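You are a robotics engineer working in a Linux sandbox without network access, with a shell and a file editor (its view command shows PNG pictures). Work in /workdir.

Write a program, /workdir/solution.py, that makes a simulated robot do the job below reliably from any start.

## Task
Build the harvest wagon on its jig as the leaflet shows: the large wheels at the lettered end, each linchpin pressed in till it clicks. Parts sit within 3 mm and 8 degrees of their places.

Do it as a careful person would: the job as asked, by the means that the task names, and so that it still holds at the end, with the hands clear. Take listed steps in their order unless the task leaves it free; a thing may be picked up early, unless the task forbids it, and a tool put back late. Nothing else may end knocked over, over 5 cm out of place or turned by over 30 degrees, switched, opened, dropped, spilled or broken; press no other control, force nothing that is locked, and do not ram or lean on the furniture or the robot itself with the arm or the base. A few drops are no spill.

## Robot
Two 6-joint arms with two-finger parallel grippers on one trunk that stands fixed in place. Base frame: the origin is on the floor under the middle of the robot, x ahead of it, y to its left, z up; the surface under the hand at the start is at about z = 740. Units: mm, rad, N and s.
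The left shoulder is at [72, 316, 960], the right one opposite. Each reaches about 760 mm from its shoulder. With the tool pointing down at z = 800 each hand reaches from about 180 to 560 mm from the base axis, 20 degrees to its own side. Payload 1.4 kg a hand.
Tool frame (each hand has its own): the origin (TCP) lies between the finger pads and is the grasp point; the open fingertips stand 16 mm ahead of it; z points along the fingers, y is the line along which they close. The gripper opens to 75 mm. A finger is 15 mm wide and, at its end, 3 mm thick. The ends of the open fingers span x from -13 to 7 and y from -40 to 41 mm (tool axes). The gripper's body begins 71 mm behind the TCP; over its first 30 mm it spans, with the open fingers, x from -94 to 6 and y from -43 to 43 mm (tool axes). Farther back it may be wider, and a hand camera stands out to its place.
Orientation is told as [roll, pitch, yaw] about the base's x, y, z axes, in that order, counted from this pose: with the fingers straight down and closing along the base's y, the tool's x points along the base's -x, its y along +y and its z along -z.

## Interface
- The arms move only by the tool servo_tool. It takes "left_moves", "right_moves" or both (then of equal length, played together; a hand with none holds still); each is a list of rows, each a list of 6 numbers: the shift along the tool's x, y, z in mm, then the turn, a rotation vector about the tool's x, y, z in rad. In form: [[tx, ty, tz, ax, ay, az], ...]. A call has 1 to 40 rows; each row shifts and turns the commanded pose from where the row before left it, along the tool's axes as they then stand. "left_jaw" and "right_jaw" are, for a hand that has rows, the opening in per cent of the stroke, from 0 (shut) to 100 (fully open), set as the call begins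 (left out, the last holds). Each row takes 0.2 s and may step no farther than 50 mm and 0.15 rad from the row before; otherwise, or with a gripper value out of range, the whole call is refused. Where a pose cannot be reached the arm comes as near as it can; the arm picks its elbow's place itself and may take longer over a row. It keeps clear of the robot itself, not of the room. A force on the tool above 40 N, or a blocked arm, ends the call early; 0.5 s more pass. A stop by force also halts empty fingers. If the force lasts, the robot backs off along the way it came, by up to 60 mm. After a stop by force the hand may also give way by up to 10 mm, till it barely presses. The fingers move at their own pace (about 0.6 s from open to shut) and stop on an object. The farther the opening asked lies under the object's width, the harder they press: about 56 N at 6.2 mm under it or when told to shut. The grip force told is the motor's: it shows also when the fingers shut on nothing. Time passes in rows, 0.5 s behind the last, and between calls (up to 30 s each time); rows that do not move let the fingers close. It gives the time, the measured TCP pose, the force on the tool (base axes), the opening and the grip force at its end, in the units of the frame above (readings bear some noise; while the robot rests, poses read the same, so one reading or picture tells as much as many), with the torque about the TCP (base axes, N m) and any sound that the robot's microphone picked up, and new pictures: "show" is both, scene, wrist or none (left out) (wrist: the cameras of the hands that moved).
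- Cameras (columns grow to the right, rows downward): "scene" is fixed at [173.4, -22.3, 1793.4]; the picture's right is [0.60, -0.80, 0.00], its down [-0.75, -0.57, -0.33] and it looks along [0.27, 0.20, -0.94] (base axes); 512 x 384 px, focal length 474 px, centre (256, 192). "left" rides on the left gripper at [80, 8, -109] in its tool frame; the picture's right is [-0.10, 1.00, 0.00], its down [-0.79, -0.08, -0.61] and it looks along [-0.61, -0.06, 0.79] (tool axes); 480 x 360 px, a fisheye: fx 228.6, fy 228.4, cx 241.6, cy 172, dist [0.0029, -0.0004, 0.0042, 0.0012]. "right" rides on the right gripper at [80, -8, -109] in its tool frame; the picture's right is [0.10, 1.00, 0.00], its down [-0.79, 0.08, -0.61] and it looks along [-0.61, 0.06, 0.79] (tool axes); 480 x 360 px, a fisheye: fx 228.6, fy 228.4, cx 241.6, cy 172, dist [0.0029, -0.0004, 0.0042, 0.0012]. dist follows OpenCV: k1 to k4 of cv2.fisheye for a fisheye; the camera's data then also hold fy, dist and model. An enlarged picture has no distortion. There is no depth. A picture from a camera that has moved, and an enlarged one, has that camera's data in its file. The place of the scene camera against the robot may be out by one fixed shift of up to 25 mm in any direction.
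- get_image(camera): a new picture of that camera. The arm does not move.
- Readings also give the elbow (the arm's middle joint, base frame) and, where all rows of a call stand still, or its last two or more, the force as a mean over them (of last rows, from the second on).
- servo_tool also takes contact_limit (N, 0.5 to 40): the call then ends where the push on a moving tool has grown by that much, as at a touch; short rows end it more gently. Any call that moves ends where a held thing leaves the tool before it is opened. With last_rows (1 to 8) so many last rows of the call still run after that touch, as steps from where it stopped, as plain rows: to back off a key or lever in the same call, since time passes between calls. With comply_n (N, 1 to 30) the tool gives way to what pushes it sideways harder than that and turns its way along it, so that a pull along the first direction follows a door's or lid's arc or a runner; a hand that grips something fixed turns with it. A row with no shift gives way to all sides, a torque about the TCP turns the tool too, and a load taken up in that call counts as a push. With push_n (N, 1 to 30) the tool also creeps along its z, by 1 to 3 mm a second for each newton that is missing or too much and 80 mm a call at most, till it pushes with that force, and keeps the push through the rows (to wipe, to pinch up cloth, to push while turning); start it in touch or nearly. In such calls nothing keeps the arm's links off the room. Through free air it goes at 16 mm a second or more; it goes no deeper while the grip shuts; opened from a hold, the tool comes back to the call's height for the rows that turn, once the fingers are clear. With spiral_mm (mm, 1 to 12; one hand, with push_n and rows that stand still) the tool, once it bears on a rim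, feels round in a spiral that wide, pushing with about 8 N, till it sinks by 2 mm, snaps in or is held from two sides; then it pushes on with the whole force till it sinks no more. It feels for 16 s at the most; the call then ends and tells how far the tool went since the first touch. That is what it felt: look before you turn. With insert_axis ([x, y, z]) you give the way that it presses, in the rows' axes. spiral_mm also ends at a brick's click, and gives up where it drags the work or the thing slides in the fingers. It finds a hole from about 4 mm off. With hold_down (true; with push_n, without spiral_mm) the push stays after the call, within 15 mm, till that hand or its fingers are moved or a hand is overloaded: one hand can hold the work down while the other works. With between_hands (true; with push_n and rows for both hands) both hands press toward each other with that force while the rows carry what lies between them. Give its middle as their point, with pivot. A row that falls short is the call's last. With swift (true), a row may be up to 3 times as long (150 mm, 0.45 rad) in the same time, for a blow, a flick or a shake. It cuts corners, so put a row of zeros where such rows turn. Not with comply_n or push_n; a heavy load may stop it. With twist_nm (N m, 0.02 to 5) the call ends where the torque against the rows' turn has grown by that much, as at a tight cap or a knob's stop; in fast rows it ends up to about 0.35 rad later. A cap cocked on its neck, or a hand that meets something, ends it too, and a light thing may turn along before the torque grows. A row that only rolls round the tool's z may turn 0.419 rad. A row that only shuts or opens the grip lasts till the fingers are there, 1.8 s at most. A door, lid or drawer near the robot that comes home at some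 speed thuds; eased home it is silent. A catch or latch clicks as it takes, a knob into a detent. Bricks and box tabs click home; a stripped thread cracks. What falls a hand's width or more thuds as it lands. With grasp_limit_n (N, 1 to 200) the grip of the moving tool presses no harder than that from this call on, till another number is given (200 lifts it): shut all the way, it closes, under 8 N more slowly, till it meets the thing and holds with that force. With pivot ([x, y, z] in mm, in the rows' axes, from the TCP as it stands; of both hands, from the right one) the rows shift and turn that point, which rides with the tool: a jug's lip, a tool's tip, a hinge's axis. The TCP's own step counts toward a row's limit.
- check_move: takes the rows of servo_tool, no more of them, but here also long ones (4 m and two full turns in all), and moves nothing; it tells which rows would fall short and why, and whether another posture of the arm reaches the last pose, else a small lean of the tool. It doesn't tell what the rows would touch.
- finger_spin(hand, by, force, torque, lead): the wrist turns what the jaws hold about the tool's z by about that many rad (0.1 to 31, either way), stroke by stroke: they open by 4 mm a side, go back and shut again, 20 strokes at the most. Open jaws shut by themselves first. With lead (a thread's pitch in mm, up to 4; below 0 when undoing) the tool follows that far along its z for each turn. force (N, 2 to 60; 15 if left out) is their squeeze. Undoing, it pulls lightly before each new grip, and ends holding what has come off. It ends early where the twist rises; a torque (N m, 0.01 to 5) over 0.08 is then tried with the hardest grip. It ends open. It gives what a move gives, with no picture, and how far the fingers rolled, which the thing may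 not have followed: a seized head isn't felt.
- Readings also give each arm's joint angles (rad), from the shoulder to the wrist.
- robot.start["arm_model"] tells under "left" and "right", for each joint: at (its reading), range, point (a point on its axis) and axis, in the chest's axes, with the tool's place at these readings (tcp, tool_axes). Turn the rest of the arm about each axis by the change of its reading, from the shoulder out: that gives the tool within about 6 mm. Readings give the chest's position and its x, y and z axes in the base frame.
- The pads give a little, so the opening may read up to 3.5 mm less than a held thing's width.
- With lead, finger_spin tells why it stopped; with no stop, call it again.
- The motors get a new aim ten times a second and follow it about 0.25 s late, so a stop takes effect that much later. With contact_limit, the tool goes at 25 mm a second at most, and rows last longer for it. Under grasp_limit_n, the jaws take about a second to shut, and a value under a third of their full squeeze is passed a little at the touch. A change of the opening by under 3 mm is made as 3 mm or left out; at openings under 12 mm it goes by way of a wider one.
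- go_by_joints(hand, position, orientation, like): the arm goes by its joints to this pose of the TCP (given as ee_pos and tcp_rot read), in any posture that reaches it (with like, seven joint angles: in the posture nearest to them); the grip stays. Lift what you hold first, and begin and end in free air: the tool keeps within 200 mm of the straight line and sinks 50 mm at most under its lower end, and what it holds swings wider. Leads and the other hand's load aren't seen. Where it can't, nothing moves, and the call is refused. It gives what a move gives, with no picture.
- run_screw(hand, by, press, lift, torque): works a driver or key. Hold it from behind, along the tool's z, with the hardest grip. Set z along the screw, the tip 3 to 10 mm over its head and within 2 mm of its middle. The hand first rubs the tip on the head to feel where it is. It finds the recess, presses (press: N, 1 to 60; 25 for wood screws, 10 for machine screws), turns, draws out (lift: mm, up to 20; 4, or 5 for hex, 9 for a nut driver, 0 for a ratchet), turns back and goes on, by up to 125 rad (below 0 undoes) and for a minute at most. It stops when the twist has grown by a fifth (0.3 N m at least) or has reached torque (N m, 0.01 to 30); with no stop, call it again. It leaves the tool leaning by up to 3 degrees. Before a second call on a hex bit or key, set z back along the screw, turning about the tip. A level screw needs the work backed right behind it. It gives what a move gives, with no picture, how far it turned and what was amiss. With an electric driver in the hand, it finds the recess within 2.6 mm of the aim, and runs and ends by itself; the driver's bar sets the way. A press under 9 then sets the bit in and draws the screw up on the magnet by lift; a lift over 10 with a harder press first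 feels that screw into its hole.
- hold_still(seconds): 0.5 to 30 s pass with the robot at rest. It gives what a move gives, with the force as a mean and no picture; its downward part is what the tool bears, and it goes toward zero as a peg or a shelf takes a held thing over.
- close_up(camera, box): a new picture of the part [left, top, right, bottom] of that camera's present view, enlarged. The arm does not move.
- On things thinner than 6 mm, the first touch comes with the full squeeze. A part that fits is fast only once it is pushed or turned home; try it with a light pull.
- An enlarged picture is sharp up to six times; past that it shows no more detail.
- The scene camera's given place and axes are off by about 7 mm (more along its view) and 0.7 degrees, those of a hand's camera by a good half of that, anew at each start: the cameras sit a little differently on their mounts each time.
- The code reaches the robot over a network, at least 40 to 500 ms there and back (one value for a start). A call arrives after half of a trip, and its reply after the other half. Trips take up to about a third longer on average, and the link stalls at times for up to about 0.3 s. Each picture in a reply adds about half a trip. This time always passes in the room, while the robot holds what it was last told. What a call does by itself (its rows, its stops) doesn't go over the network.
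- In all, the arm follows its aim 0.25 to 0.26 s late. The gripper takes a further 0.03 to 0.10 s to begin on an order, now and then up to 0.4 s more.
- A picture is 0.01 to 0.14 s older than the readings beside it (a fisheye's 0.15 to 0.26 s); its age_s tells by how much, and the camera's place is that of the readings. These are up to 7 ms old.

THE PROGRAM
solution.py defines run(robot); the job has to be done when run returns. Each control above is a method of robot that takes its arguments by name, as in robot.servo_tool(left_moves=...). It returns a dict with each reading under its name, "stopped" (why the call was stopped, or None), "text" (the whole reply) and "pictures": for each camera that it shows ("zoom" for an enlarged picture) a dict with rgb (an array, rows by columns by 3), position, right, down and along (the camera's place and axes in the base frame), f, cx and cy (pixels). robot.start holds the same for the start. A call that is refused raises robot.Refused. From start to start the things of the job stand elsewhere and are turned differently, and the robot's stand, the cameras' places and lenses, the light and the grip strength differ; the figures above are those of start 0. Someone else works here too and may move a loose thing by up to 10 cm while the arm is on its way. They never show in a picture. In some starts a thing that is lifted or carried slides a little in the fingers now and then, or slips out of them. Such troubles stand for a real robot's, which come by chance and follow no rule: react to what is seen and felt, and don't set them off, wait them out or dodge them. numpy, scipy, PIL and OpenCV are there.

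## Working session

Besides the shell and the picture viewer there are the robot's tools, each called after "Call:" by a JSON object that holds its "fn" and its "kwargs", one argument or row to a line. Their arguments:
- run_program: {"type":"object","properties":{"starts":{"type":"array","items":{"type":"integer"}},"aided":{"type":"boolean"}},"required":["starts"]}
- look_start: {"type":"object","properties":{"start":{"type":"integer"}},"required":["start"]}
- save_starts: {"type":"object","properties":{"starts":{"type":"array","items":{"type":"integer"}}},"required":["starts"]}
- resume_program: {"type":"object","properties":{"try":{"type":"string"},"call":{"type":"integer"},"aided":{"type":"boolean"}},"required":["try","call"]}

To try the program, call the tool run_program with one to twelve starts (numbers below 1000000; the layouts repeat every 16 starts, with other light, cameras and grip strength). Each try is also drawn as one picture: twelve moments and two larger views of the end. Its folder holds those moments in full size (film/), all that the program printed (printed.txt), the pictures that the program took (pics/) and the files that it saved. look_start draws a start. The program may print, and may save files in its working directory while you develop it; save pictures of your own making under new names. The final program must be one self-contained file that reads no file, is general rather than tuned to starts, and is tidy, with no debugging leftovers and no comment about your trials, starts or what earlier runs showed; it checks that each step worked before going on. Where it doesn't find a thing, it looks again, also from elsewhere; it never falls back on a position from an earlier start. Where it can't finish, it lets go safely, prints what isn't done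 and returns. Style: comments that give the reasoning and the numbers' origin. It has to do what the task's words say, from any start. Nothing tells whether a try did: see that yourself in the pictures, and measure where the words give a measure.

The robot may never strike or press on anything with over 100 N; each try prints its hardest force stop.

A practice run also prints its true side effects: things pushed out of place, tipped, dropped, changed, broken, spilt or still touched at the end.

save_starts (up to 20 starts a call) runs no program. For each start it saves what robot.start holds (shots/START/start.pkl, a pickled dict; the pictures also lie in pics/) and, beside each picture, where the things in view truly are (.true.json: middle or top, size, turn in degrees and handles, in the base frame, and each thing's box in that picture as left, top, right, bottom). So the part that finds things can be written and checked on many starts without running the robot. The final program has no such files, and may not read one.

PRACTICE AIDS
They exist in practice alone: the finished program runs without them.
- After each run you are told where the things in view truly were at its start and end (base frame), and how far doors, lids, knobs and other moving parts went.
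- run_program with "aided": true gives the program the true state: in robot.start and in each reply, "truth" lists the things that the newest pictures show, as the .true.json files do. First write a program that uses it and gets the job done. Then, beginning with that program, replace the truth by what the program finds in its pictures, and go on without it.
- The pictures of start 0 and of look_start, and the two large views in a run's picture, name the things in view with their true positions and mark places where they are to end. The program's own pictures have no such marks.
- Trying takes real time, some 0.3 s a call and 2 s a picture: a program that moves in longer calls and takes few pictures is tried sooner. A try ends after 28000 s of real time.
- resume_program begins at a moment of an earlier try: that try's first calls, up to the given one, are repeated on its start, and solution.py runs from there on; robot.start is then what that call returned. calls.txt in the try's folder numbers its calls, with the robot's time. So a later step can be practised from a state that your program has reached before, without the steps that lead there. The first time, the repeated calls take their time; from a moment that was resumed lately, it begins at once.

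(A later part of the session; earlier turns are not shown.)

```bash
cd /workdir; cat src/cell.py
```

```text
# ---------------------------------------------------------------------------------------- what is on the table

NEEDED = {RACK: 2, BLOCK: 1, LARGE: 2, SMALL: 2, SIDE: 2, PUMPKIN: 1, PIN: 4}
HOLDERS = {RACK, BLOCK}
RESTING = np.array([8, 8, 1.5, 0.03, 0.03, 0.2])   # how far a thing that rests on something may be off its guess
# Real things score 0.55 to 0.85 and shadows up to 0.35. Seen edge on against its pale rack, a stake side may score 0.4.
# A pin is so small that a dark corner may pass for one with 0.5.
SURE, SURE_IN_RACK, SURE_OF_PIN = 0.48, 0.35, 0.56
# The robot's trunk as the cameras show it: the beam that the arms stand on, its column, the mast and the shoulders.
TRUNK = Shape([box((-70, 171), (-425, 425), (797, 861)), box((-70, 80), (-100, 100), (0, 800)), box((-70, 40), (-60, 60), (860, 1800))]
              + [box((15, 105), (y - 45, y + 45), (860, 1000)) for y in (-300, 300)])


class Thing:
    def __init__(self, kind, T, score=1.0):
        self.kind, self.pose, self.found, self.score = kind, T, T, score
        self.mounted, self.setbacks = False, 0

    @property
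    def body(self):
        return self.kind.shape, self.pose

    @property
    def centre(self):
        return apply(self.pose, self.kind.shape.centre)

    def gap_to(self, other):
        return gap(carried(self.pose, self.kind.balls), [other.body])

    def overlaps(self, other):
        near = min(self.kind.shape.radius, other.kind.shape.radius) / 3
        return length(self.centre - other.centre) < near or self.gap_to(other) < -2

    def astray(self):
        """How far it is from where it was found, as a share of the 5 cm or the 30 degrees that are allowed."""
        twist = twist_of(self.pose @ inv(self.found), self.found[:3, 3])
        return max(length(twist[:3]) / 50, length(twist[3:]) / np.radians(30))

    def rides_on(self, other):
        """Whether it moves when the other does: it is the other, or it stands in that holder."""
        return self is other or (other.kind in HOLDERS and not self.mounted and self.centre[2] > TABLE + 12
                                 and self.gap_to(other) < 1)


class TopView:
    """A picture laid flat on the plane `height` above the table and sorted by colour, against the table's green."""
    CELL = 2.5
    GRID = np.stack(np.meshgrid(np.arange(160, 1000, CELL), np.arange(-650, 750, CELL), indexing='ij'), -1)

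    def __init__(self, picture, height):
        points = np.insert(self.GRID, 2, TABLE + height, 2)
        pixels = picture.project(points.reshape(-1, 3)).reshape(self.GRID.shape)
        seen = picture.inside(pixels)
        F = features(picture.sample(pixels))
        green = seen & (F[..., 2] / 0.9 - F[..., 1] / 1.8 > 0.1) & (F[..., 1] < 0.05)
        light, warm, yellow = np.moveaxis(F - (np.median(F[green], 0) if green.any() else features(RGB[0])), -1, 0)
        # The bounds lie between the materials' values in features().
        self.red = seen & (warm > 1.1) & (yellow < 0.1)
        self.orange = seen & (warm > 0.9) & (yellow > 0.3)
        self.wood = seen & (warm > 0.25) & (warm < 1.0) & (yellow > -0.03) & (light > -0.2)
        self.white = seen & (warm - yellow > 0.15) & (warm < 0.5) & (yellow < 0) & (light > 0.05)
        self.table = seen & (np.abs(warm) < 0.13) & (light > -0.3) & ~self.white
        # Black things are told from shadows by being darker than all round them, within a wheel's width.
        around = cv2.morphologyEx(light, cv2.MORPH_CLOSE, np.ones((9, 9), np.uint8))
        self.black = seen & (around - light > 0.16) & (light < -0.12) & (warm < 0.8)
        self.contrast = np.abs(light)

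    def blobs(self, mask, least, most):
        """The points of each patch of that area (mm²), those that stand out most from the table first."""
        _, labels, stats, _ = cv2.connectedComponentsWithStats(mask.astype(np.uint8))
        patches = [labels == i for i, cells in enumerate(stats[:, cv2.CC_STAT_AREA]) if i and least < cells * self.CELL ** 2 < most]
        return [self.GRID[patch] for patch in sorted(patches, key=lambda patch: -self.contrast[patch].max())]

    def slabs(self, mask, size, most):
        """Poses on the table of the oblongs of this size that the mask fills best and the table borders."""
        image = mask.astype(np.float32) - self.table
        k = np.arange(-48, 49) * self.CELL
        offsets = np.stack(np.meshgrid(k, k, indexing='ij'), -1)
        scores, yaws = [], np.arange(0, 180, 6)
        for yaw in yaws:
            outside = (np.abs(offsets @ turn(Z, yaw)[:2, :2]) - np.array(size) / 2).max(-1)
            inner, border = outside < 0, (outside > 2) & (outside < 12)
            scores.append(cv2.filter2D(image, -1, (inner / inner.sum() - border / border.sum()).astype(np.float32)))
        best, score, found = np.argmax(scores, 0), np.max(scores, 0), []
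        while len(found) < most and score.max() > 0.8:   # of a possible 2
            i = np.unravel_index(score.argmax(), score.shape)
            found.append(shift((*self.GRID[i], TABLE)) @ turn(Z, yaws[best[i]]))
            score[np.linalg.norm(self.GRID - self.GRID[i], axis=-1) < 70] = 0
        return found


class Cell:
    """The wagon, the things round it and the two hands, in a world frame that the wagon fixes."""

    def __init__(self, robot):
        self.robot, self.things, self.sightings = robot, [], []
        self.doubted = []       # spots where a thing was thought to be in vain; only a hand's camera may find one there again
        self.base = np.eye(4)   # the robot's base frame in the world
        self.wagon, self.scene, self.leaflet, self.clicks = None, None, [], 0
        self.hands = [Hand(self, 'left'), Hand(self, 'right')]

    def read(self, reply):
        self.clicks += 'heard: snap' in reply['text']
        for hand in self.hands:
            hand.read(reply)
            hand.carry()

    def play(self, ways, **options):
        """Moves one hand or both through their joints' aims. A stop or a shortfall is Trouble."""
        rows = {hand.side: hand.rows(aims) for hand, aims in ways.items()}
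        for batch in np.array_split(range(n := max(map(len, rows.values()))), (n + 39) // 40):
            moves = {f'{side}_moves': [own[i] if i < len(own) else [0] * 6 for i in batch] for side, own in rows.items()}
            reply = self.robot.servo_tool(**moves, **options)
            self.read(reply)
            if reply['stopped'] or 'out of reach' in reply['text']:
                self.read(self.robot.hold_still(seconds=0.6))   # till the soft joints have stopped swinging
                for hand in ways:
                    hand.rest()
                raise Trouble(reply['stopped'] or 'a pose was out of reach')

    def other(self, hand):
        return self.hands[hand is self.hands[0]]

    def all_of(self, kind):
        return [thing for thing in self.things if thing.kind is kind]

    def missing(self):
        return [kind for kind, number in NEEDED.items() if len(self.all_of(kind)) < number]

    def holders(self):
        return [thing for thing in self.things if thing.kind in HOLDERS]

    def forget(self, thing):
        """A holder is forgotten with all that stands in it, unless a hand has hold of that."""
        held = [hand.held for hand in self.hands if hand.held is not thing]
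        self.things = [known for known in self.things if known in held or not known.rides_on(thing)]

    def bodies(self, *without):
        return ([thing.body for thing in self.things if thing not in without]
                + [(WAGON, self.wagon)] * (self.wagon is not None and WAGON not in without))

    def scenery(self, *without):
        """All that may hide an edge or lie behind it."""
        return self.bodies(*without) + [body for hand in self.hands if hand not in without for body in hand.bodies()] + self.leaflet

    def surroundings(self):
        """What the arms keep away from, besides the job's own things.

        The table ends about 370 mm left of the wagon and a wall follows. To the right of the job's things lies
        other work: it is low near the robot, and a leaflet stands farther back. Fingertips may brush the table.
        """
        y = self.wagon[1, 3]
        right = min([y - 330] + [thing.centre[1] - 60 for thing in self.things]) - 90
        room_ = Shape([box((0, 1500), (-1500, 1500), (0, TABLE - 2)), box((-500, 1500), (y + 480, 1500), (0, 2000)),
                       box((180, 1500), (-1500, right), (0, TABLE + 90)), box((560, 1500), (-1500, right), (0, 1100))])
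        return [(room_, np.eye(4)), (TRUNK, self.base)] + self.leaflet

    # ---- calibration

    def sight_wagon(self, pictures, spread, search):
        """Fits the wagon to pictures of one camera and corrects that camera's pose in them. None if it isn't seen."""
        centre = apply(self.wagon, 50 * Z)
        fit = Fit(pictures, [(WAGON, self.wagon)], self.scenery(WAGON), centre, spread, search=search,
                  rounds=(8, 6, 4, 3, 1.5) if search > 10 else (4, 2.5, 1.5))
        if fit.agreement < 0.55 or fit.count < 50:
            return None
        for picture in pictures:
            picture.camera = inv(fit.motion) @ picture.camera
        return fit

    def calibrate(self):
        """Least squares for the base's pose and the arms' errors, from all the camera poses that the wagon gave."""
        centre = apply(self.wagon, 50 * Z)
        usual = np.r_[np.zeros(6), USUAL_ERRORS, USUAL_ERRORS]
        spread = np.r_[30, 30, 8, 0.004, 0.008, 0.06, ERROR_SPREAD, ERROR_SPREAD]
        # Backlash and bending that the model lacks leave about 0.8 mm and 0.2 degrees.
        slack = np.diag([0.8 ** 2] * 3 + [0.0035 ** 2] * 3)
        for _ in range(3):
            x = np.concatenate([twist_of(self.base, centre)] + [hand.errors for hand in self.hands])
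            normal, pull = np.diag(spread ** -2), (usual - x) / spread ** 2
            for hand, q, camera, covariance in self.sightings:
                T, arm = hand.tool_at(q), hand.jacobian(q + hand.bend(q), apply(inv(self.base), centre))
                tilt = np.c_[np.cross(T[:3, :3].T, centre - apply(T, PINCH * Z)), T[:3, :3].T].T
                own = np.c_[arm, arm * hand.levers(q), tilt]
                J = np.hstack([np.eye(6)] + [own * (hand is other) for other in self.hands])
                weighted = J.T @ np.linalg.inv(covariance + slack)
                normal += weighted @ J
                pull += weighted @ twist_of(camera @ inv(T @ hand.mount), centre)
            x += np.linalg.solve(normal, pull)
            self.base = motion(x[:6], centre)
            for hand, errors in zip(self.hands, np.split(x[6:], 2)):
                hand.errors = errors

    # ---- finding things

    def find_wagon(self, picture):
        view = TopView(picture, BED_TOP)
        best = None
        for slab, yaw in itertools.product(view.slabs(view.red, (190, 90), 2), (0, 180)):
            T = slab @ turn(Z, yaw)
            fit = Fit([picture], [(WAGON, T)], self.scenery(), T[:3, 3], (20, 20, 20, 0.04, 0.04, 0.1), search=20)
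            if fit.agreement > 0.5 and fit.count > (best[0] if best else 50):
                best = fit.count, fit.motion @ T
        if best:
            T = best[1]
            self.wagon = shift((*T[:2, 3], TABLE)) @ turn(Z, np.degrees(np.arctan2(T[1, 0], T[0, 0])))

    def best_of(self, kind, guesses, pictures, search, without=(), least=SURE, spread=RESTING):
        """The thing at the guess that scores best after fitting; None if no guess is borne out."""
        others, picture, ranked = self.scenery(*without), pictures[-1], []
        for T in guesses:
            scale = picture.scale(T[:3, 3])
            line = Outline(picture, (kind.shape, T), others, np.clip(kind.shape.radius * scale / 10, 1.5, 6))
            if len(line.points) > 8:
                ranked.append((line.best_shift(max(search * scale, 2))[1] if len(guesses) > 1 else 1, len(ranked), T))
        found = []
        for _, _, T in sorted(ranked, reverse=True)[:5]:
            fit = Fit(pictures, [(kind.shape, T)], others, apply(T, kind.shape.centre), spread, search=search,
                      rounds=(6, 4, 3, 1.5))
            DEV.setdefault('cands', []).append((kind.name, fit.motion @ T, getattr(picture, "call", 0), fit.agreement, fit.score, fit.count, fit.expected))  #D
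            if fit.score > least and fit.count >= max(22, fit.expected / 3):
                found.append(Thing(kind, fit.motion @ T, fit.score))
        return max(found, key=lambda thing: thing.score, default=None)

    def by_stem(self, pumpkin, picture):
        """A pumpkin rests at any tilt and its outline hardly tells at which. So it is turned till its stem lies on brown."""
        eye, centre, others = picture.camera[:3, 3], apply(pumpkin.pose, 20 * Z), self.scenery(pumpkin)
        brown = features(RGB[MATERIAL['stem']])

        def brownness(T):
            stem = apply(T, np.outer((41, 44, 47, 50), Z))
            seen = cast([(PUMPKIN.shape, T)] + others, eye, np.array([unit(point - eye) for point in stem]))[1] == MATERIAL['stem']
            off = (features(picture.sample(picture.project(stem)[None]))[0] - brown) * (0.6, 1, 1.5)
            return seen @ (np.exp(-(off ** 2).sum(1) / 0.4 ** 2) - 0.3)

        upright, *tilted = [shift(centre) @ turn(Z, yaw) @ turn(X, tilt) @ shift(-20 * Z) for tilt in range(0, 141, 10)
                            for yaw in np.arange(0, 360, 10 / (np.sin(np.radians(tilt)) + 0.02))]
        # From straight above, the stem's end glares as pale as wood; so upright is always tried.
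        poses = [upright] + [T for T in sorted(tilted, key=brownness)[-4:] if brownness(T) > 0.3]
        guesses = [T @ turn(Z, spin) for T in poses for spin in (0, 15, 30)]
        return self.best_of(PUMPKIN, guesses, [picture], 4, [pumpkin], spread=(6, 6, 1.5, 0.15, 0.15, 0.15))

    def adopt(self, found):
        """Adds those of the things found that are missing and have room where they seem to be, the surest first."""
        for thing in sorted(filter(None, found), key=lambda thing: -thing.score):
            rivals = [known for known in self.things if (known.kind in HOLDERS) == (thing.kind in HOLDERS)]
            if thing.kind in self.missing() and self.near_job(thing.centre) and not any(map(thing.overlaps, rivals)):
                self.things.append(thing)

    def near_job(self, point):
        """The kit is laid out round the wagon; what lies elsewhere belongs to the floor, the robot or other work."""
        x, y, _ = point - self.wagon[:3, 3]
        return -300 < x < 300 and -480 < y < 400

    def survey(self, eye, wide):
        """Seeks whatever is missing. Colours suggest the places; a model's fit to an enlargement decides."""
        if HOLDERS & set(self.missing()):
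            view = TopView(wide, 16)
            for kind, size, mask in ((RACK, (200, 100), view.wood | view.white), (BLOCK, (170, 40), view.wood)):
                if kind in self.missing():
                    self.adopt([self.best_of(kind, [T], [wide], 10) for T in view.slabs(mask, size, NEEDED[kind] + 2)])
        for rack in self.all_of(RACK):
            if {LARGE, SMALL, SIDE} & set(self.missing()) and eye.sees(rack.centre):
                self.adopt(self.contents(rack, eye))
        for kind in (PUMPKIN, SIDE, LARGE, SMALL, PIN):
            for thing in self.strays(kind, eye, wide) if kind in self.missing() else ():
                self.adopt([thing])
                if kind not in self.missing():
                    break

    def contents(self, rack, eye):
        """The wheels and the stake side in a rack, by the arrangement that explains its picture best."""
        pictures = [eye.zoom(rack.centre + 20 * Z, 270)]
        inside = [thing for thing in self.things if thing is not rack and thing.rides_on(rack)]
        ways = [[self.best_of(kind, [rack.pose @ turn(Z, yaw) @ T], pictures, 3, inside, SURE_IN_RACK)
                 for kind, T in rack_places(mirror).items()] for yaw in (0, 180) for mirror in (1, -1)]
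        return max(ways, key=lambda found: sum(thing.score for thing in found if thing))

    def strays(self, kind, eye, wide):
        """Tries this kind of thing on each patch of its colours that no known thing explains."""
        view, origin, radius = TopView(wide, 10), wide.camera[:3, 3], kind.shape.radius
        mask = {PUMPKIN: view.orange, PIN: view.black, SIDE: view.white}.get(kind, view.black | view.white)
        rays = np.insert(view.GRID[mask], 2, TABLE + 10, 1) - origin
        behind = cast(self.scenery(), origin, rays / np.linalg.norm(rays, axis=1)[:, None])[1]
        mask[mask] = np.isin(behind, [MATERIAL[name] for name in ('table', 'wood', 'red')])
        if kind is not PIN:   # joins up a wheel's spokes or a side's rails
            mask = cv2.morphologyEx(mask.astype(np.uint8), cv2.MORPH_CLOSE, np.ones((7, 7), np.uint8))
        blobs = [blob for blob in view.blobs(mask, radius ** 2 / 5, 8 * radius ** 2) if self.near_job(np.r_[blob.mean(0), 0])]
        floors = [holder.body for holder in self.holders()] + [(WAGON, self.wagon)]
        for blob in blobs[:14]:
            ray = unit(np.r_[blob.mean(0), TABLE + 10] - origin)
            under = origin + ray * cast(floors, origin, ray[None])[0][0]
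            guesses = kind.resting_on(under, ray)
            if under[2] > TABLE + 1:   # it may also lie on the table, in front of what the ray meets
                guesses += kind.resting_on(origin + ray * (TABLE - origin[2]) / ray[2], ray)
            if kind is PIN:
                guesses += [T for block in self.all_of(BLOCK) for T in block.pose @ BLOCK_HOLES
                            if length(np.cross(apply(T, 7.5 * Z) - origin, ray)) < 12]
            picture = eye.zoom(under + 10 * ray / ray[2], 3 * radius + 40)
            thing = self.best_of(kind, guesses, [picture], 4 + radius / 5, least={PIN: SURE_OF_PIN, PUMPKIN: SURE / 2}.get(kind, SURE))
            if thing and kind is PUMPKIN:
                thing = self.by_stem(thing, picture)
            if thing and (wide.fisheye or all(length(thing.centre - spot) > 10 for spot in self.doubted)):
                yield thing

    def find_leaflet(self, picture):
        """The white patch beyond the wagon's tongue. It leans back by about 30 degrees, so a prism on that patch,
        leaning by 20, holds it."""
        view = TopView(picture, 0)
        x, y = np.moveaxis(view.GRID - self.wagon[:2, 3], -1, 0)
        blob = max(view.blobs(view.white & (x > 155) & (x < 420) & (np.abs(y) < 330), 5000, np.inf), key=len, default=None)
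        if blob is not None:
            corners = blob[ConvexHull(blob).vertices]
            prism = Solid([(x + 0.35 * z, y, TABLE + z) for x, y in corners for z in (0, 300)])
            self.leaflet = [(Shape([prism]), np.eye(4))]
```

```bash
cd /workdir; cat src/plan.py
```

```text
# ---------------------------------------------------------------------------------------------------- planning

MARGIN = 18.0     # kept on long ways, where the arm trails and is known to a few millimetres only
TIGHT = 11.0      # kept where there is no way with that margin
STAND_OFF = 45.0  # a hand comes in and backs out by this much along its fingers
LIFT = 40.0
PASSES = 2        # the most handovers for one part
FIRMEST = 31.0    # N: push fits take up to 25 and the joints' friction some more; the robot stops at 40
GAZE = unit((-0.29, 0, 0.96))   # from the camera, in the tool's axes: near the picture's middle, clear of the fingers


def strain(hand, T, reserve=0.06):
    """How awkward each of a stack of tool poses is for the arm; infinite where a joint has less than `reserve` left."""
    spare, lowest = room(hand.joints_for(T)), (T[..., 2, :3] @ PALM_CORNERS.T).min(-1) + T[..., 2, 3]
    # The hand may be pitched by 3 degrees more than is thought, which takes its body 6 mm nearer to the table.
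    cost = 0.1 / np.maximum(spare, 0.06) + 1.5 * (1 + T[..., 2, 2]) + np.maximum(TABLE + 12 - lowest, 0) / 6
    for P in hand.failed:   # a pose within 80 mm and 18 degrees of one that did not work is the second choice
        cost += (np.linalg.norm(T[..., :3, 3] - P[:3, 3], axis=-1) < 80) & ((T[..., :3, :3] * P[:3, :3]).sum((-1, -2)) > 2.9)
    return np.where((spare > reserve) & (lowest > TABLE), cost, np.inf)


def strain_pressing(hand, poses, reserve=0.06):
    """The same for pressing down from these poses: the aims have to lead far, and yet stay within their ranges."""
    cost = strain(hand, poses, reserve)
    for i in cheapest(cost, None):
        q = hand.joints_for(poses[i])
        lead = hand.push(q, -FIRMEST * Z)
        cost[i] += 4 * length(lead) if room(q + lead) > reserve - 0.04 else np.inf
    return cost


def in_sight(camera, points, bodies, beyond):
    """The share of the points that the camera sees past the bodies, with so many mm free behind them."""
    rays = points - camera[:3, 3]
    distance = np.linalg.norm(rays, axis=1)
    return np.mean(cast(bodies, camera[:3, 3], rays / distance[:, None], -1e4)[0] > distance + beyond)


def cheapest(cost, most):
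    """The indices of the finite costs, in rising order."""
    order = np.argsort(cost, axis=None)[:most]
    return [np.unravel_index(i, cost.shape) for i in order if np.isfinite(cost.flat[i])]


def thinned(items, most):
    return items[::1 + len(items) // most]


def attitudes(most_lean):
    """Tool orientations all round, the fingers leaning up to that many degrees from straight down."""
    leans = [rot(np.radians((a, b, 0))) for a, b in itertools.product(range(-90, 91, 15), repeat=2)
             if np.hypot(a, b) <= most_lean]
    return np.array([pose(R @ rot(Z * np.radians(yaw)) @ DOWN) for R in leans for yaw in range(0, 360, 20)])


def parking(hand):
    """A tool pose out to the hand's own side, away from the other's work."""
    y = hand.cell.wagon[1, 3]
    return pose(rot(-0.2 * Y) @ DOWN, (280, np.clip(y + 370, 300, 520) if hand.side == 'left' else min(y - 420, -300), 1010))


def backed(T):
    return T @ shift(-STAND_OFF * Z)


def lifted(T):
    return shift(LIFT * Z) @ T


def aside(hand, T):
    return shift(np.sign(SHOULDER[hand.side][1]) * 90 * Y) @ T


class Space:
    """What one hand has to keep clear of. The other arm is taken as it stands, or with the tool pose given."""

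    def __init__(self, hand, other_at=None, without=None, berth=0.0):
        cell, other = hand.cell, hand.cell.other(hand)
        self.hand, self.berth = hand, berth
        self.bodies = cell.bodies(hand.held, without) + cell.surroundings()
        self.other = other.bodies(None if other_at is None else other.joints_for(other_at))

    def clearance(self, q, opening, loaded=False):
        balls = self.hand.balls(q, opening)
        if loaded and self.hand.held:
            balls = np.vstack([balls, carried(self.hand.tool_at(q) @ self.hand.grip, self.hand.held.kind.balls)])
        return min(gap(balls, self.bodies), gap(balls, self.other) - self.berth)

    def allows(self, poses, opening, margin=2.0):
        """Whether the hand can go straight through these poses. The first is the tightest and is tried first."""
        way = poses[:1]
        for T in poses[1:]:
            way += between(way[-1], T, 14, 0.2)
        joints = (self.hand.joints_for(T) for T in way)
        return all(room(q) > 0.02 and self.clearance(q, opening) > margin for q in joints)

    def route(self, goal, opening, margin):
        """Joint readings that lead to `goal` by straight ways in joint space, round all that is in the way; or None.

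        Of a net of likely waypoints the shortest way is tried, and its first blocked leg is struck out.
        """
        hand = self.hand
        ends = [hand.q, goal]
        tips = [hand.tool_at(q) for q in ends]
        tight = [self.clearance(q, opening, True) for q in ends]

        def free(q):
            # An end may lie nearer to something than the margin; from there the way has to draw off.
            at = hand.tool_at(q)[:3, 3]
            need = min([margin] + [c - 2 + length(at - T[:3, 3]) / 8 for c, T in zip(tight, tips)])
            return room(q) > -0.05 and self.clearance(q, opening, True) >= need

        @functools.cache
        def passable(i, j):
            a, b = nodes[i], nodes[j]
            return all(map(free, np.linspace(a, b, int(np.abs(b - a) @ (500, 500, 450, 250, 180, 100) / 25) + 3)))

        nodes = ends
        if passable(0, 1):
            return [goal]
        random = np.random.default_rng(0)
        vias = [hand.joints_for(shift(way) @ T) for T in tips for way in
                (50 * Z, 110 * Z, 170 * Z, -60 * T[:3, 2], 100 * Z - 70 * X, *random.normal((0, 0, 40), 50, (12, 3)))]
        vias += [hand.joints_for(aside(hand, T)) for T in tips]
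        vias += [ends[0] + (goal - ends[0]) * random.random() + random.normal((0, -0.3, 0, 0, 0, 0), 0.35)
                 for _ in range(50)]
        nodes = ends + [q for q in vias if room(q) > 0 and free(q)]
        far = cdist(*2 * [np.array(nodes) * (1, 1, 1, 0.5, 0.5, 0.3)]) + 0.15
        for _ in range(600):
            onward = dijkstra(far, indices=1, return_predecessors=True)[1]
            if onward[0] < 0:
                return None
            way = [0]
            while way[-1] != 1:
                way.append(onward[way[-1]])
            legs = sorted((min(leg), max(leg)) for leg in zip(way, way[1:]))
            blocked = next((leg for leg in legs if not passable(*leg)), None)
            if not blocked:
                return [nodes[i] for i in way[1:]]
            far[blocked] = far[blocked[::-1]] = np.inf


def viewpoints(hand, target, distances, margin):
    """Tool poses from which the hand's camera looks at `target`, the easiest first."""
    space = Space(hand)
    poses = np.concatenate([shift(target) @ attitudes(45) @ shift(-hand.mount[:3, 3] - d * GAZE) for d in distances])
    cost = strain(hand, poses)
    return (poses[i] for i in cheapest(cost, 600) if space.allows([poses[i]], 75, margin))


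def lookout(hand, camera):
    """Where the hand waits while the scene camera looks: it parks, unless it would hide less somewhere else."""
    grid = [*itertools.product((-200, -100, 0, 100), (-260, -130, 130, 260), (10,))]
    points = apply(hand.cell.wagon, grid + [*itertools.product((-90, -30, 30, 90), (-70, -25, 25, 70), (50,))])

    def seen(T):
        return in_sight(camera, points, hand.bodies(hand.joints_for(T)), 0)

    if seen(parking(hand)) > 0.85:
        return parking(hand)
    space = Space(hand)
    poses = [shift(SHOULDER[hand.side] * (1, 1, 0)) @ turn(Z, bearing) @ pose(rot(-0.2 * Y) @ DOWN, (reach, 0, z))
             for z in (1010, 900) for reach in (240, 340) for bearing in range(-75, 76, 15)]
    return max([parking(hand)] + [T for T in poses if space.allows([T], 75, 29)], key=seen)


class Place:
    """Where a part is to end: it goes in along `way`, is `depth` mm in when it is home, and may seem `slack` mm short.

    A pin secures the `wheel` of another place. A push down on it, outside the keel, would tip the wagon off its jig.
    So the other hand bears on one of the spots `counter`, which lie about over the keel's far edge.
    """

    def __init__(self, wagon, name, kind, T, way, depth, slack, wheel=None, counter=()):
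        self.name, self.kind, self.pose, self.way = name, kind, wagon @ T, wagon[:3, :3] @ way
        self.depth, self.slack, self.wheel = depth, slack, wheel
        self.counter = [apply(wagon, spot) for spot in counter]
        self.thing, self.done = None, False   # the part that has been set in, and whether it is known to be home

    def short_of(self, T, mm):
        return shift(-mm * self.way) @ T

    def across(self, v):
        return v - (v @ self.way) * self.way

    def miss(self, thing, home):
        """How far the thing's leading end is off the way in (a vector), and how far short of home it is."""
        nose = thing.kind.nose(home, self.way)
        v = apply(thing.pose, nose) - apply(home, nose)
        say('   miss', self.across(v), 'short', round(-v @ self.way, 2), 'tilt', np.degrees(rotvec((thing.pose @ inv(home))[:3, :3])))  #D
        return self.across(v), -v @ self.way

    def holds(self, thing):
        """Whether the thing is on its axle or peg or in its holes, be it only part of the way."""
        off = thing.centre - apply(self.pose, thing.kind.shape.centre)
        return length(self.across(off)) < 4 and abs(off @ self.way) < self.depth - 6

    def lane(self, T):
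        """From the tool's pose at home back to the mouth, to where the hand arrives."""
        mouth = self.short_of(T, self.depth + 5)
        return [T, mouth, shift(25 * Z) @ mouth]

    def ways(self, T):
        """The hand comes by the lane and leaves along its fingers."""
        return self.lane(T), [T, backed(T)]


class Plan:
    """The ways to bring a part to its place: straight from where it lies, or passed from hand to hand.

    A lying pin has to be turned upright, and one arm may reach a part while only the other reaches its place.
    """

    def __init__(self, cell, thing, place):
        self.cell, self.thing, self.place, self.kind, self.grasps = cell, thing, place, place.kind, place.kind.grasps
        self.tools = self.kind.alike[:, None] @ np.array([grasp.tool for grasp in self.grasps])
        self.spaces = {hand: Space(hand, parking(cell.other(hand)), thing) for hand in cell.hands}
        self.own, self.rehearsed = np.array([grasp.cost for grasp in self.grasps]), {}
        # For each hand that may do the placing: the other's pose meanwhile, what that costs, and the room that it leaves.
        self.at_place = {hand: self.steadying(hand) if place.counter else (None, 0, self.spaces[hand]) for hand in cell.hands}
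        # Two hands can hold a pin at once only by its two ends.
        points = np.array([grasp.point for grasp in self.grasps])
        apart = np.where((cdist(points, points) > 15) | (self.kind is not PIN), 0, np.inf)
        # onward[n]: for each hand and grasp, the least cost of all that follows with n handovers to come.
        self.onward = [{hand: self.own + [self.placing(hand, grasp.tool, grasp.release, 2.5)[0] for grasp in self.grasps]
                        for hand in cell.hands}]
        self.feasible = any(np.isfinite(cost).any() for cost in self.onward[0].values())
        for _ in range(PASSES):
            self.onward.append({hand: self.own + (apart + self.onward[-1][cell.other(hand)]).min(1) for hand in cell.hands})

    # ---- at the place

    def steadying(self, placer):
        """Finds a pose for the other hand with its shut fingertips on the wagon, its camera on the place and its bulk
        away from it."""
        holder, place = self.cell.other(placer), self.place
        tools = place.pose @ self.tools[:, [grasp.width > 10 for grasp in self.grasps]]
        free = (tools[i] for i in thinned(cheapest(strain_pressing(placer, tools), None), 300)
                if all(self.spaces[placer].allows(way, 15, 2.5) for way in place.ways(tools[i])))
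        heads = thinned(list(itertools.islice(free, 100)), 13)   # a sample of the placer's better poses
        poses = np.concatenate([shift(spot) @ attitudes(75) @ shift(-TIP) for spot in place.counter])
        apart = [np.linalg.norm((apply(poses, s.centre) - place.pose[:3, 3])[:, :2], axis=1) for s in PALM]
        pin = apply(place.short_of(place.pose, place.depth + 6), self.kind.balls[:, :3])
        cost = strain_pressing(holder, poses) + np.maximum(170 - np.min(apart, 0), 0) / 70
        # The robot guards its arms against each other by their readings, which may lie 10 mm nearer than they are.
        for berth, i in itertools.product((22, 10), cheapest(cost, 600 if heads else 0)):
            T, camera = poses[i], poses[i] @ holder.mount
            if (unit(pin[0] - camera[:3, 3]) @ camera[:3, 2] > 0.7 and in_sight(camera, pin, gripper(T, 0), 0) > 0.9
                    and self.spaces[holder].allows([shift(12 * Z) @ T, lifted(T)], 0, 5)):
                space = Space(placer, T, self.thing, berth)
                if sum(space.allows([P, backed(P)], 15, 2.5) for P in heads) > len(heads) / 4:
                    return T, cost[i] + (berth < 22), space

    def placing(self, hand, tool, opening, margin):
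        """The cost and the tool's pose at home, for a tool that has this pose in the part's frame.

        Planning ahead takes a wider margin (mm; 25 mrad in the joints for each) than the real grip is given later.
        """
        if self.at_place[hand]:
            poses, (holding, extra, space) = self.place.pose @ self.kind.alike @ tool, self.at_place[hand]
            cost = extra + np.maximum((strain if holding is None else strain_pressing)(hand, poses, margin / 40),
                                      strain(hand, self.place.short_of(poses, self.place.depth), margin / 40))
            for i in cheapest(cost, None):
                if all(space.allows(way, opening, margin) for way in self.place.ways(poses[i])):
                    return cost[i], poses[i]
        return np.inf, None

    # ---- on the table

    def picking(self, passes, at):
        """How to take the thing from the pose `at`, so that so many handovers bring it home (None: take it anyhow).

        Gives the cost, the hand, the grasp, the tool's pose in the thing's frame and the opening; or None.
        """
        hands, poses = self.cell.hands, at @ self.tools
        widths = np.array([grasp.width for grasp in self.grasps])
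        digs = apply(poses, TIP)[..., 2] - np.abs(poses[..., 2, 1]) * (widths / 2 + 4) < TABLE
        cost = np.array([strain(hand, poses) + np.where(digs, np.inf, 0)
                         + (self.own if passes is None else self.onward[passes][hand]) for hand in hands])
        for h, i, g in cheapest(cost, 1500):
            T, hand, grasp, space = poses[i, g], hands[h], self.grasps[g], self.spaces[hands[h]]

            def free(opening):
                return all(space.allows([T, P], opening, 1.5) for P in (backed(T), lifted(T)))

            opening = next(filter(free, (grasp.opening, grasp.width + 4)), None)
            if (opening and in_sight(T @ shift(-15 * Z) @ hand.mount, apply(at, self.near(i, grasp)), space.bodies, -1) > 0.5
                    and (passes is None or self.leads_home(hand, g, passes))):
                # Friction lets a hand stray by 3 mm as it comes in, so it opens 4 mm a side wider if that leaves 3 to spare.
                return cost[h, i, g], hand, grasp, self.tools[i, g], opening + 8 * free(opening + 14)

    def near(self, i, grasp):
        """The points of the thing that a camera has to see for this grasp."""
        points = apply(self.kind.alike[i], self.kind.balls[:, :3])
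        return points[np.linalg.norm(self.kind.balls[:, :3] - grasp.point, axis=1) < grasp.width / 2 + 7]

    def resting(self, hand):
        """A tool pose that lays the held thing on a free spot, best one from which a way leads home."""
        space, balls = self.spaces[hand], self.kind.balls
        # The table's front edge is about 235 mm before the wagon's middle.
        spots = [apply(self.cell.wagon, (x, y, 0)) for x in range(-195, 120, 25) for y in range(-330, 300, 25)]
        spots = [spot for spot in spots if gap(np.r_[spot + 30 * Z, self.kind.shape.radius][None], self.cell.bodies(self.thing)) > 12]
        turns = np.concatenate([attitudes(60), [turn(Z, yaw) @ pose(hand.tool[:3, :3]) for yaw in range(0, 360, 20)]])
        centre = apply(turns @ hand.grip, self.kind.shape.centre)
        height = centre[:, 2] - (balls[:, :3] @ (turns @ hand.grip)[:, 2, :3].T + (turns @ hand.grip)[:, 2, 3]).min(0)
        turns[:, :3, 3] = np.outer(height + 0.5, Z) - centre
        poses = np.array([shift(spot) @ turns for spot in spots])
        cost = strain(hand, poses) + height + np.abs(poses[..., 1, 3]) / 200   # flat, and between the two arms
        free = (poses[i] for i in cheapest(cost, 4000) if space.allows([poses[i], backed(poses[i])], hand.grasp.release, 1.5))
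        free = thinned(list(itertools.islice(free, 200)), 10)
        if not free:
            raise Trouble(f'there is no free spot for the {self.kind.name}')
        return next((T for T in free if any(self.picking(n, T @ hand.grip) for n in range(PASSES + 1))), free[0])

    # ---- from hand to hand

    def leads_home(self, hand, g, passes):
        if passes and (hand, g, passes) not in self.rehearsed:
            self.rehearsed[hand, g, passes] = self.meeting(hand, self.grasps[g], inv(self.grasps[g].tool), passes, 3)
        return not passes or self.rehearsed[hand, g, passes] is not None

    def meeting(self, giver, grasp, grip, passes, margin):
        """The giver's pose, and the taker's grasp and pose in the thing's frame, for the first of so many handovers.

        The hands keep `margin` mm apart. As with placing, a real grip may be given less than was planned ahead.
        """
        taker = self.cell.other(giver)
        spins = np.arange(0, len(self.tools), 2 if self.kind.round else 1)
        useful = np.isfinite(self.onward[passes - 1][taker])
        giving = gripper(np.eye(4), grasp.release)

        def fits(i, g):
            """The fingers pass each other, coming and going, and the taker sees its aim with no black finger behind."""
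            T, balls = grip @ self.tools[i, g], gripper_balls(self.grasps[g].opening)
            points = apply(grip, self.near(i, self.grasps[g]))
            return (all(in_sight(T @ shift(-mm * Z) @ taker.mount, points, giving, 300) > 0.45 for mm in (8, STAND_OFF))
                    and all(gap(carried(M, balls), giving) > margin for mm in (0, 10, 25, STAND_OFF)
                            for M in (T @ shift(-mm * Z), shift(mm * Z) @ T)))

        pairs = [(i, g) for g in np.nonzero(useful)[0] for i in spins if fits(i, g)]
        if not pairs:
            return None
        i, g = np.transpose(pairs)
        relative, x = grip @ self.tools[i, g], self.cell.wagon[0, 3]
        for spot in ((max(x - 130, 370), 0, 880), (max(x - 130, 370), 0, 940), (max(x - 60, 420), 0, 980)):
            poses = shift(spot) @ attitudes(75) @ shift(-PINCH * Z)
            poses = poses[np.isfinite(strain(giver, poses))]
            cost = strain(giver, poses)[:, None] + strain(taker, poses[:, None] @ relative) + self.onward[passes - 1][taker][g]
            for n, in cheapest(cost.min(0), 60):
                for k, in cheapest(cost[:, n], 12):
                    if self.can_meet(giver, poses[k], grasp.release, grip, poses[k] @ relative[n], self.grasps[g[n]].opening, margin):
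                        if self.leads_home(taker, g[n], passes - 1):
                            return poses[k], self.grasps[g[n]], self.tools[i[n], g[n]]
                        break

    def can_meet(self, giver, G, release, grip, T, opening, margin):
        taker = self.cell.other(giver)
        # The robot guards its hands against each other by its readings, so they have to be apart there as well.
        as_read = [forward(hand.side, hand.joints_for(P)) for hand, P in ((giver, G), (taker, T))]
        balls, giving = gripper_balls(opening), gripper(as_read[0], release)
        if any(gap(carried(M, balls), giving) < margin for mm in (0, 10, 25)
               for M in (as_read[1] @ shift(-mm * Z), shift(mm * as_read[0][:3, 2]) @ as_read[1])):
            return False
        for hand, P, other, width in ((taker, T, G, opening), (giver, G, T, release)):
            # Neither hand may be caught behind the other: each can back out and then draw off to its own side.
            space = Space(hand, other, self.thing)
            if not (space.allows([backed(P), aside(hand, backed(P))], width, TIGHT + 2) and space.allows([P, backed(P)], width)):
                return False
        space = self.spaces[giver]
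        return min(space.clearance(giver.joints_for(G), release), gap(carried(G @ grip, self.kind.balls), space.bodies)) > MARGIN
```

```bash
cd /workdir; sed -n 1,340p src/job.py
```

```text
# ----------------------------------------------------------------------------------------------------- the job

COUNTER = KEEL + 3   # so far beyond the wagon's middle the other hand holds it down while a pin is pressed
BEARING = 5.0        # N with which it bears there at the least
LEVERAGE = (PIN_HOLE - KEEL) / (COUNTER + KEEL)   # its share of the force, by the levers about the keel's near edge


def places(wagon):
    """The leaflet's steps, in order. Depth is seen to 3 mm from above, and better from aside or by two cameras."""
    steps, sides = [], (('left', 1), ('right', -1))
    for kind, end in ((LARGE, 'rear'), (SMALL, 'front')):
        x, z = AXLES[kind.name]
        wheels = [Place(wagon, f'{end} {side} wheel', kind, shift((x, s * WHEEL_HOME, z)) @ ON_AXLE, -s * Y,
                        AXLE_END + HUB - WHEEL_HOME, 1.5) for side, s in sides]
        steps += wheels + [Place(wagon, f'{end} {side} linchpin', PIN, shift((x, s * PIN_HOLE, z + AXLE_RADIUS)), -Z, 13, 0.7,
                                 wheel, [(k * x, -s * COUNTER, BED_TOP) for k in (-1, -0.75, -0.15, 0.15)])
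                           for (side, s), wheel in zip(sides, wheels)]
    steps.append(Place(wagon, 'pumpkin', PUMPKIN, shift(BED_TOP * Z), -Z, 14.5, 3))
    return steps + [Place(wagon, f'{side} stake side', SIDE, shift((0, s * SOCKETS[1], BED_TOP - 13.4)), -Z, 13.4, 3)
                    for side, s in sides]


# What a camera misjudges is distance, so a part that misses its hole is tried again this much farther off (mm).
TRIALS = (0, 0, 1.2, -1.2, 0, 2.4, -2.4, 0.6, -0.6, 1.8, -1.8, 3.2, -3.2)
ATTEMPTS = 8   # for each step


class Job(Cell):

    def __init__(self, robot):
        super().__init__(robot)
        self.steps = []

    # ---- getting about

    def travel(self, hand, T, opening=None):
        hand.untrim()
        hand.haven, hand.watching = None, False
        if hand.adrift:
            hand.renew_command()
        if opening is not None and opening < hand.opening - 3:
            hand.jaws(opening)
        route = functools.partial(Space(hand).route, hand.joints_for(T), max(hand.opening, opening or 0))
        way = route(MARGIN) or route(TIGHT)
        if not way:
            hand.failed.append(T)
            raise Trouble(f'the {hand.side} arm finds no free way')
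        hand.follow(way, opening)
        hand.haven = T

    def park(self, hand, T=None):
        """Takes a hand out of the other's way, unless it holds the wagon down for it."""
        if hand.bearing is None:
            T = parking(hand) if T is None else T
            if length(hand.tool[:3, 3] - T[:3, 3]) > 30:
                self.travel(hand, T)
            hand.haven = None

    def stand_clear(self, scene):
        """Takes both hands out of the scene camera's view, as far as may be."""
        for hand in sorted(self.hands, key=lambda hand: bool(hand.held)):
            self.park(hand, None if hand.held else lookout(hand, scene.lens.camera))

    # ---- getting ready

    def look_round(self):
        scene = Eye(self.robot, 'scene', None)
        self.find_wagon(scene.lens)
        if self.wagon is None:
            self.uncover_wagon(scene)
        self.find_leaflet(scene.lens)
        self.stand_clear(scene)
        picture = scene.wide()
        self.find_wagon(picture)
        pictures = [picture, scene.zoom(apply(self.wagon, 50 * Z), 330)]
        # The scene camera may be out by 32 mm and 0.7 degrees.
        if not self.sight_wagon(pictures, (20, 20, 20, 0.012, 0.012, 0.012), 25):
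            raise Trouble('the wagon is not seen well enough')
        self.scene = Eye(self.robot, 'scene', picture.camera)
        self.find_leaflet(picture)
        self.survey(self.scene, picture)
        say('scene missed', [k.name for k in self.missing()])  #D

    def uncover_wagon(self, scene):
        """An arm may hide the wagon. Both draw up and back to their shoulders, and all three cameras look."""
        for inward in (0, 25, -25):
            for hand in self.hands:
                T, y = hand.tool, 1.1 * SHOULDER[hand.side][1]
                hand.glide(shift(max(980 - T[2, 3], 0) * Z) @ T, shift((250, y, 1010)) @ turn(Z, -np.sign(y) * inward) @ pose(DOWN),
                           step=30)
            for eye in [scene] + [hand.eye() for hand in self.hands]:
                self.find_wagon(eye.wide())
                if self.wagon is not None:
                    return
        raise Trouble('the wagon was not found')

    def measure(self, hand):
        """Looks at the wagon from postures as unlike as may be, since the joints' readings are some degrees off."""
        centre, visited, tips = apply(self.wagon, 50 * Z), [], []
        self.park(self.other(hand))
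        for _ in range(10):
            choice = np.array(list(itertools.islice(viewpoints(hand, centre, (340, 410, 480), 29), 150)))
            weights = (2, 2, 2, 1, 1, 0.5)
            novelty = cdist(hand.joints_for(choice) * weights, np.reshape(visited, (-1, 6)) * weights).min(1, initial=9)
            self.travel(hand, choice[novelty.argmax()], 75)
            hand.shake(size=0.6)
            visited.append(hand.q)
            wide = hand.eye().wide()
            fit = self.sight_wagon([wide], (20, 20, 20, 0.05, 0.05, 0.05), 25 if len(tips) > 1 else 60)
            if fit:
                hand.correct(inv(fit.motion))
                fit = self.sight_wagon([wide, hand.eye().zoom(centre, 280)], (10, 10, 10, 0.03, 0.03, 0.03), 0)
                hand.untrim()
            if fit:
                self.sightings.append((hand, hand.q, wide.camera, fit.covariance))
                tips.append(hand.view_fingertips())
                done = len(tips) >= 4 and hand.place_camera(tips)
                self.calibrate()
                self.survey(Eye(self.robot, hand.side, wide.camera), wide)
                if done:
                    return
        raise Trouble(f'the {hand.side} arm could not be calibrated')

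    def search(self, kinds):
        """Seeks missing things of these kinds with the scene camera, then with a hand's from spot after spot."""
        self.stand_clear(self.scene)
        self.survey(self.scene, self.scene.wide())
        for x, y in itertools.product((-150, 0, 150), (140, -140, 280, -320)):
            if not set(kinds) & set(self.missing()):
                return
            spot = apply(self.wagon, (x, y, 0))
            hand = self.hands[int(spot[1] < 0)]
            self.park(self.other(hand))
            for T in itertools.islice(viewpoints(hand, spot, (260, 320), 29), 1):
                say('search', x, y, [k.name for k in self.missing()])  #D
                self.travel(hand, T, 75)
                self.survey(hand.eye(), hand.eye().wide())

    # ---- looking closely

    def doubt(self, thing):
        self.forget(thing)
        self.doubted.append(thing.centre)

    def look_at(self, hand, thing, search):
        """Refits a thing that the hand is about to take, and tells how far it was off. The hand's error is in that."""
        picture = hand.eye().zoom(thing.centre, 2 * (thing.kind.shape.radius + search) + 10)
        fit = Fit([picture], [thing.body], self.scenery(thing), thing.centre, (6, 6, 3, 0.03, 0.03, 0.1), search=search,
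                  rounds=(8, 5, 3, 1.5))
        if fit.agreement < (0.25 if thing.mounted else 0.45):   # the wagon hides and shades what is mounted on it
            self.doubt(thing)
            raise Trouble(f'the {thing.kind.name} is not where it was')
        thing.pose = fit.motion @ thing.pose

    def check_grip(self, hand, pictures):
        """Fits the held thing. The pads fix it along their closing line; it can slide and turn between them."""
        thing = hand.held
        fit = Fit(pictures, [thing.body], self.scenery(thing), apply(thing.pose, hand.point),
                  (2, 0.4, 2, 0.02, 0.1, 0.02), hand.tool[:3, :3], search=4, rounds=(8, 5, 3, 1.5))
        if len(pictures) > 1 and fit.agreement < 0.6:   # the two cameras are at odds
            return self.check_grip(hand, pictures[:1])
        if fit.count < 12 or fit.agreement < 0.45:
            return
        hand.grip = inv(hand.tool) @ fit.motion @ thing.pose
        hand.carry()
        say('   grip', apply(hand.grip, hand.point), np.degrees(rotvec((hand.grip @ hand.nominal)[:3, :3])))  #D

    def inspect(self, hand):
        self.check_grip(hand, [hand.eye().zoom(hand.held.centre, 2 * hand.held.kind.shape.radius + 20)])

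    def look_in(self, hand, spot, search):
        """One view of both the wagon and the held part, so that the camera's own errors cancel.

        A single view tells distance to some millimetres only; if the other hand is watching, it adds what is missing.
        """
        eye, thing, witness = hand.eye(), hand.held, self.other(hand)
        pictures = [eye.wide()]
        if thing:
            pictures.append(eye.zoom((spot + thing.centre) / 2, 2 * thing.kind.shape.radius + 40))
        fit = Fit(pictures, [(WAGON, self.wagon)], self.scenery(WAGON), spot, (4, 4, 4, 0.02, 0.02, 0.02), search=search,
                  rounds=(8, 5, 3, 1.5))
        if fit.agreement < 0.5:
            raise Trouble('the wagon is not seen well enough')
        hand.correct(inv(fit.motion))
        if thing:
            pictures[1].camera = hand.tool @ hand.mount
            if witness.watching and witness.eye().sees(thing.centre):
                self.look_in(witness, spot, search)
                pictures.append(witness.eye().zoom(thing.centre, 2 * thing.kind.shape.radius + 30))
            self.check_grip(hand, pictures[1:])

    def watch(self, hand, thing):
        """Brings the free hand to where it sees the thing at 40 degrees or more from the other's line of sight."""
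        sight = unit(thing.centre - self.other(hand).eye().lens.camera[:3, 3])
        points, bodies = apply(thing.pose, thing.kind.balls[::5, :3]), self.scenery(thing, hand)
        for T in viewpoints(hand, thing.centre, (230, 320), 29):
            camera = T @ hand.mount
            if unit(thing.centre - camera[:3, 3]) @ sight < 0.77 and in_sight(camera, points, bodies, -1) > 0.6:
                say('watch', camera[:3, 3] - thing.centre)  #D
                self.travel(hand, T, 75)
                hand.shake(size=0.6)
                self.look_in(hand, thing.centre, 8)
                hand.watching = True
                return

    def check_wheel(self, hand, place):
        """A wheel may slide on its axle. From 3 mm out, the cone under the pin's head no longer pushes it back."""
        wheel = place.thing
        fit = Fit([hand.eye().zoom(wheel.centre, 100)], [wheel.body], self.scenery(wheel), wheel.centre,
                  (0.5, 5, 0.5, 0.02, 0.02, 0.02), self.wagon[:3, :3], search=8, rounds=(8, 5, 3, 1.5))
        short = (place.pose - fit.motion @ wheel.pose)[:3, 3] @ place.way
        say('   wheel short', round(short, 2))  #D
        if fit.agreement > 0.5 and fit.count > 30 and short > 2.8:
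            wheel.pose, place.done = fit.motion @ wheel.pose, False
            raise Trouble(f'the {place.name} has slid out')

    # ---- taking and passing on

    def close_on(self, hand, thing, grasp, tool):
        lead = hand.lead
        hand.settle(thing.pose @ tool, 1.3, 0.6)
        say('   at', twist_of(inv(thing.pose @ tool) @ hand.tool, PINCH * Z))  #D
        hand.jaws(0)
        say('   opening', hand.opening, grasp.width)  #D
        if not hand.feels(grasp):
            hand.lead = lead   # what held the hand back was not friction
            raise Trouble(f'the fingers missed the {thing.kind.name}')
        hand.hold(thing, grasp, tool)

    def take(self, thing, hand, grasp, tool, opening):
        say('pick', thing.kind.name, thing.centre, hand.side, 'lean', np.degrees(np.arccos(-(thing.pose @ tool)[2, 2])).round(), grasp.point, grasp.width)  #D
        self.park(self.other(hand))
        self.travel(hand, backed(thing.pose @ tool), opening)
        hand.shake()
        self.look_at(hand, thing, 10)
        hand.settle(thing.pose @ tool @ shift(-15 * Z))
        self.look_at(hand, thing, 3)
        if thing.kind is PIN:
            # Too high, the fingers squeeze a pin out. Too low, they only brush the table, if they come straight down.
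            thing.pose = shift(-1 * Z) @ thing.pose
            hand.settle(shift(6 * Z) @ thing.pose @ tool, 1.3, 0.6)
        self.close_on(hand, thing, grasp, tool)
        hand.haven = lifted(hand.tool)

    def let_go(self, hand, wider=0):
        """Opens, by so many mm more than planned if there is room for that, and backs out."""
        if wider and not Space(hand).allows([hand.tool, backed(hand.tool)], hand.grasp.release + wider):
            return self.let_go(hand, wider - 4)
        hand.jaws(hand.grasp.release + wider)
        hand.held, hand.haven = None, backed(hand.tool)
        hand.glide(hand.haven)

    def drag(self, holder, good):
        """Draws a holder by the least that makes `good()` true: the block by itself, a rack by its stake side.

        Till the stake sides are due it may go farther than it may stay, since it can be put back.
        """
        load = [thing for thing in self.things if thing.rides_on(holder)]
        handle = next((thing for thing in load if thing.kind in (BLOCK, SIDE)), None)
        if handle is None or holder.setbacks > 5:
            return False
        others, poses, start = self.bodies(*load) + self.leaflet, [thing.pose for thing in load], holder.pose
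        least = min(gap(carried(start, holder.kind.balls), others) - 1, 2)
        leeway = 0.8 if self.undone()[0].kind is SIDE else 2.2

        def move(M):
            for thing, T in zip(load, poses):
                thing.pose = M @ T

        draws = [motion(np.r_[mm * turn(Z, way)[:3, 0], 0, 0, spin], holder.centre)
                 for mm, spin, way in itertools.product((20, 40, 80), (0, 0.35, -0.35), range(0, 360, 45))]
        for M in [holder.found @ inv(start)] * bool(holder.astray() > 0.3) + draws:
            move(M)
            # The table's front edge is 235 mm before the wagon's middle.
            fine = (holder.astray() < leeway and holder.centre[0] > self.wagon[0, 3] - 205
                    and all(gap(carried(T, holder.kind.balls), others) > least for T in between(start, holder.pose, 20, 0.2))
                    and good())
            move(np.eye(4))
            pick = fine and Plan(self, handle, Place(np.eye(4), '', handle.kind, M @ handle.pose, -Z, 0, 0)).picking(0, handle.pose)
            if pick and room(pick[1].joints_for(M @ handle.pose @ pick[3])) > 0.02:
                say('drag', holder.kind.name, twist_of(M, holder.centre))  #D
                hand = pick[1]
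                holder.setbacks += 1
                self.take(handle, *pick[1:])
                try:
                    hand.creep([M @ hand.tool], 2)
                finally:
                    self.let_go(hand)
                    move(M)
                self.review(mounted=False)   # a stake side has some 10 mm of play in its rack
                return True
        return False

    def clear_lane(self, place):
        """A rack may stand so near that a wheel would come down on it before the axle's tip."""
        mouth = carried(place.short_of(place.pose, place.depth + 6), place.kind.balls)
        for holder in self.holders():
            while gap(mouth, [holder.body]) < 1.5 and self.drag(holder, lambda: gap(mouth, [holder.body]) > 10):
                pass

    def put_back(self):
        for holder in self.holders():
            while holder.astray() > 0.8 and self.drag(holder, lambda: holder.astray() < 0.6):
                pass

    def make_way(self, thing, place):
        """Where no way leads home a rack may be to blame: it may hold the part too far off, or be in a hand's way."""
        def way():
            return self.best_pick([Plan(self, thing, place)])

        things = self.things
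        for rack in self.all_of(RACK):
            self.forget(rack)
            to_blame, self.things = thing.rides_on(rack) or way(), things
            if to_blame and self.drag(rack, way):
                return True
        return False

    def make_room(self, thing):
        """A part that lies against a holder leaves no room for a finger."""
        return any(thing.gap_to(holder) < 12 and not thing.rides_on(holder) and self.drag(holder, lambda: thing.gap_to(holder) > 17)
                   for holder in self.holders())

    def line_up(self, giver, taker, search):
        """The taker looks at the thing and the giver at the taker's fingertips: each view gives the other's depth."""
        thing, spread = giver.held, np.diag([3.0, 3, 3, 0.01, 0.01, 0.01]) ** 2
        picture = taker.eye().zoom(thing.centre, 2 * (thing.kind.shape.radius + search) + 10)
        fit = Fit([picture], [thing.body], self.scenery(thing), thing.centre, spread, search=search, rounds=(8, 5, 3, 1.5))
        if fit.agreement > 0.45:
            taker.correct(inv(fit.motion))
            spread = fit.covariance + spread / 100
        elif search > 10:
            raise Trouble(f'the {taker.side} hand does not see the {thing.kind.name}')
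        if search < 10 and thing.kind is PIN:
            bodies = taker.bodies(fingers=TIPS)
            fit = Fit([giver.eye().zoom(apply(taker.tool, PINCH * Z), 60)], bodies[:2], self.scenery(taker) + bodies[2:],
                      thing.centre, spread, search=search, rounds=(8, 5, 3, 1.5))
            if fit.agreement > 0.6 and fit.count > 15:
```

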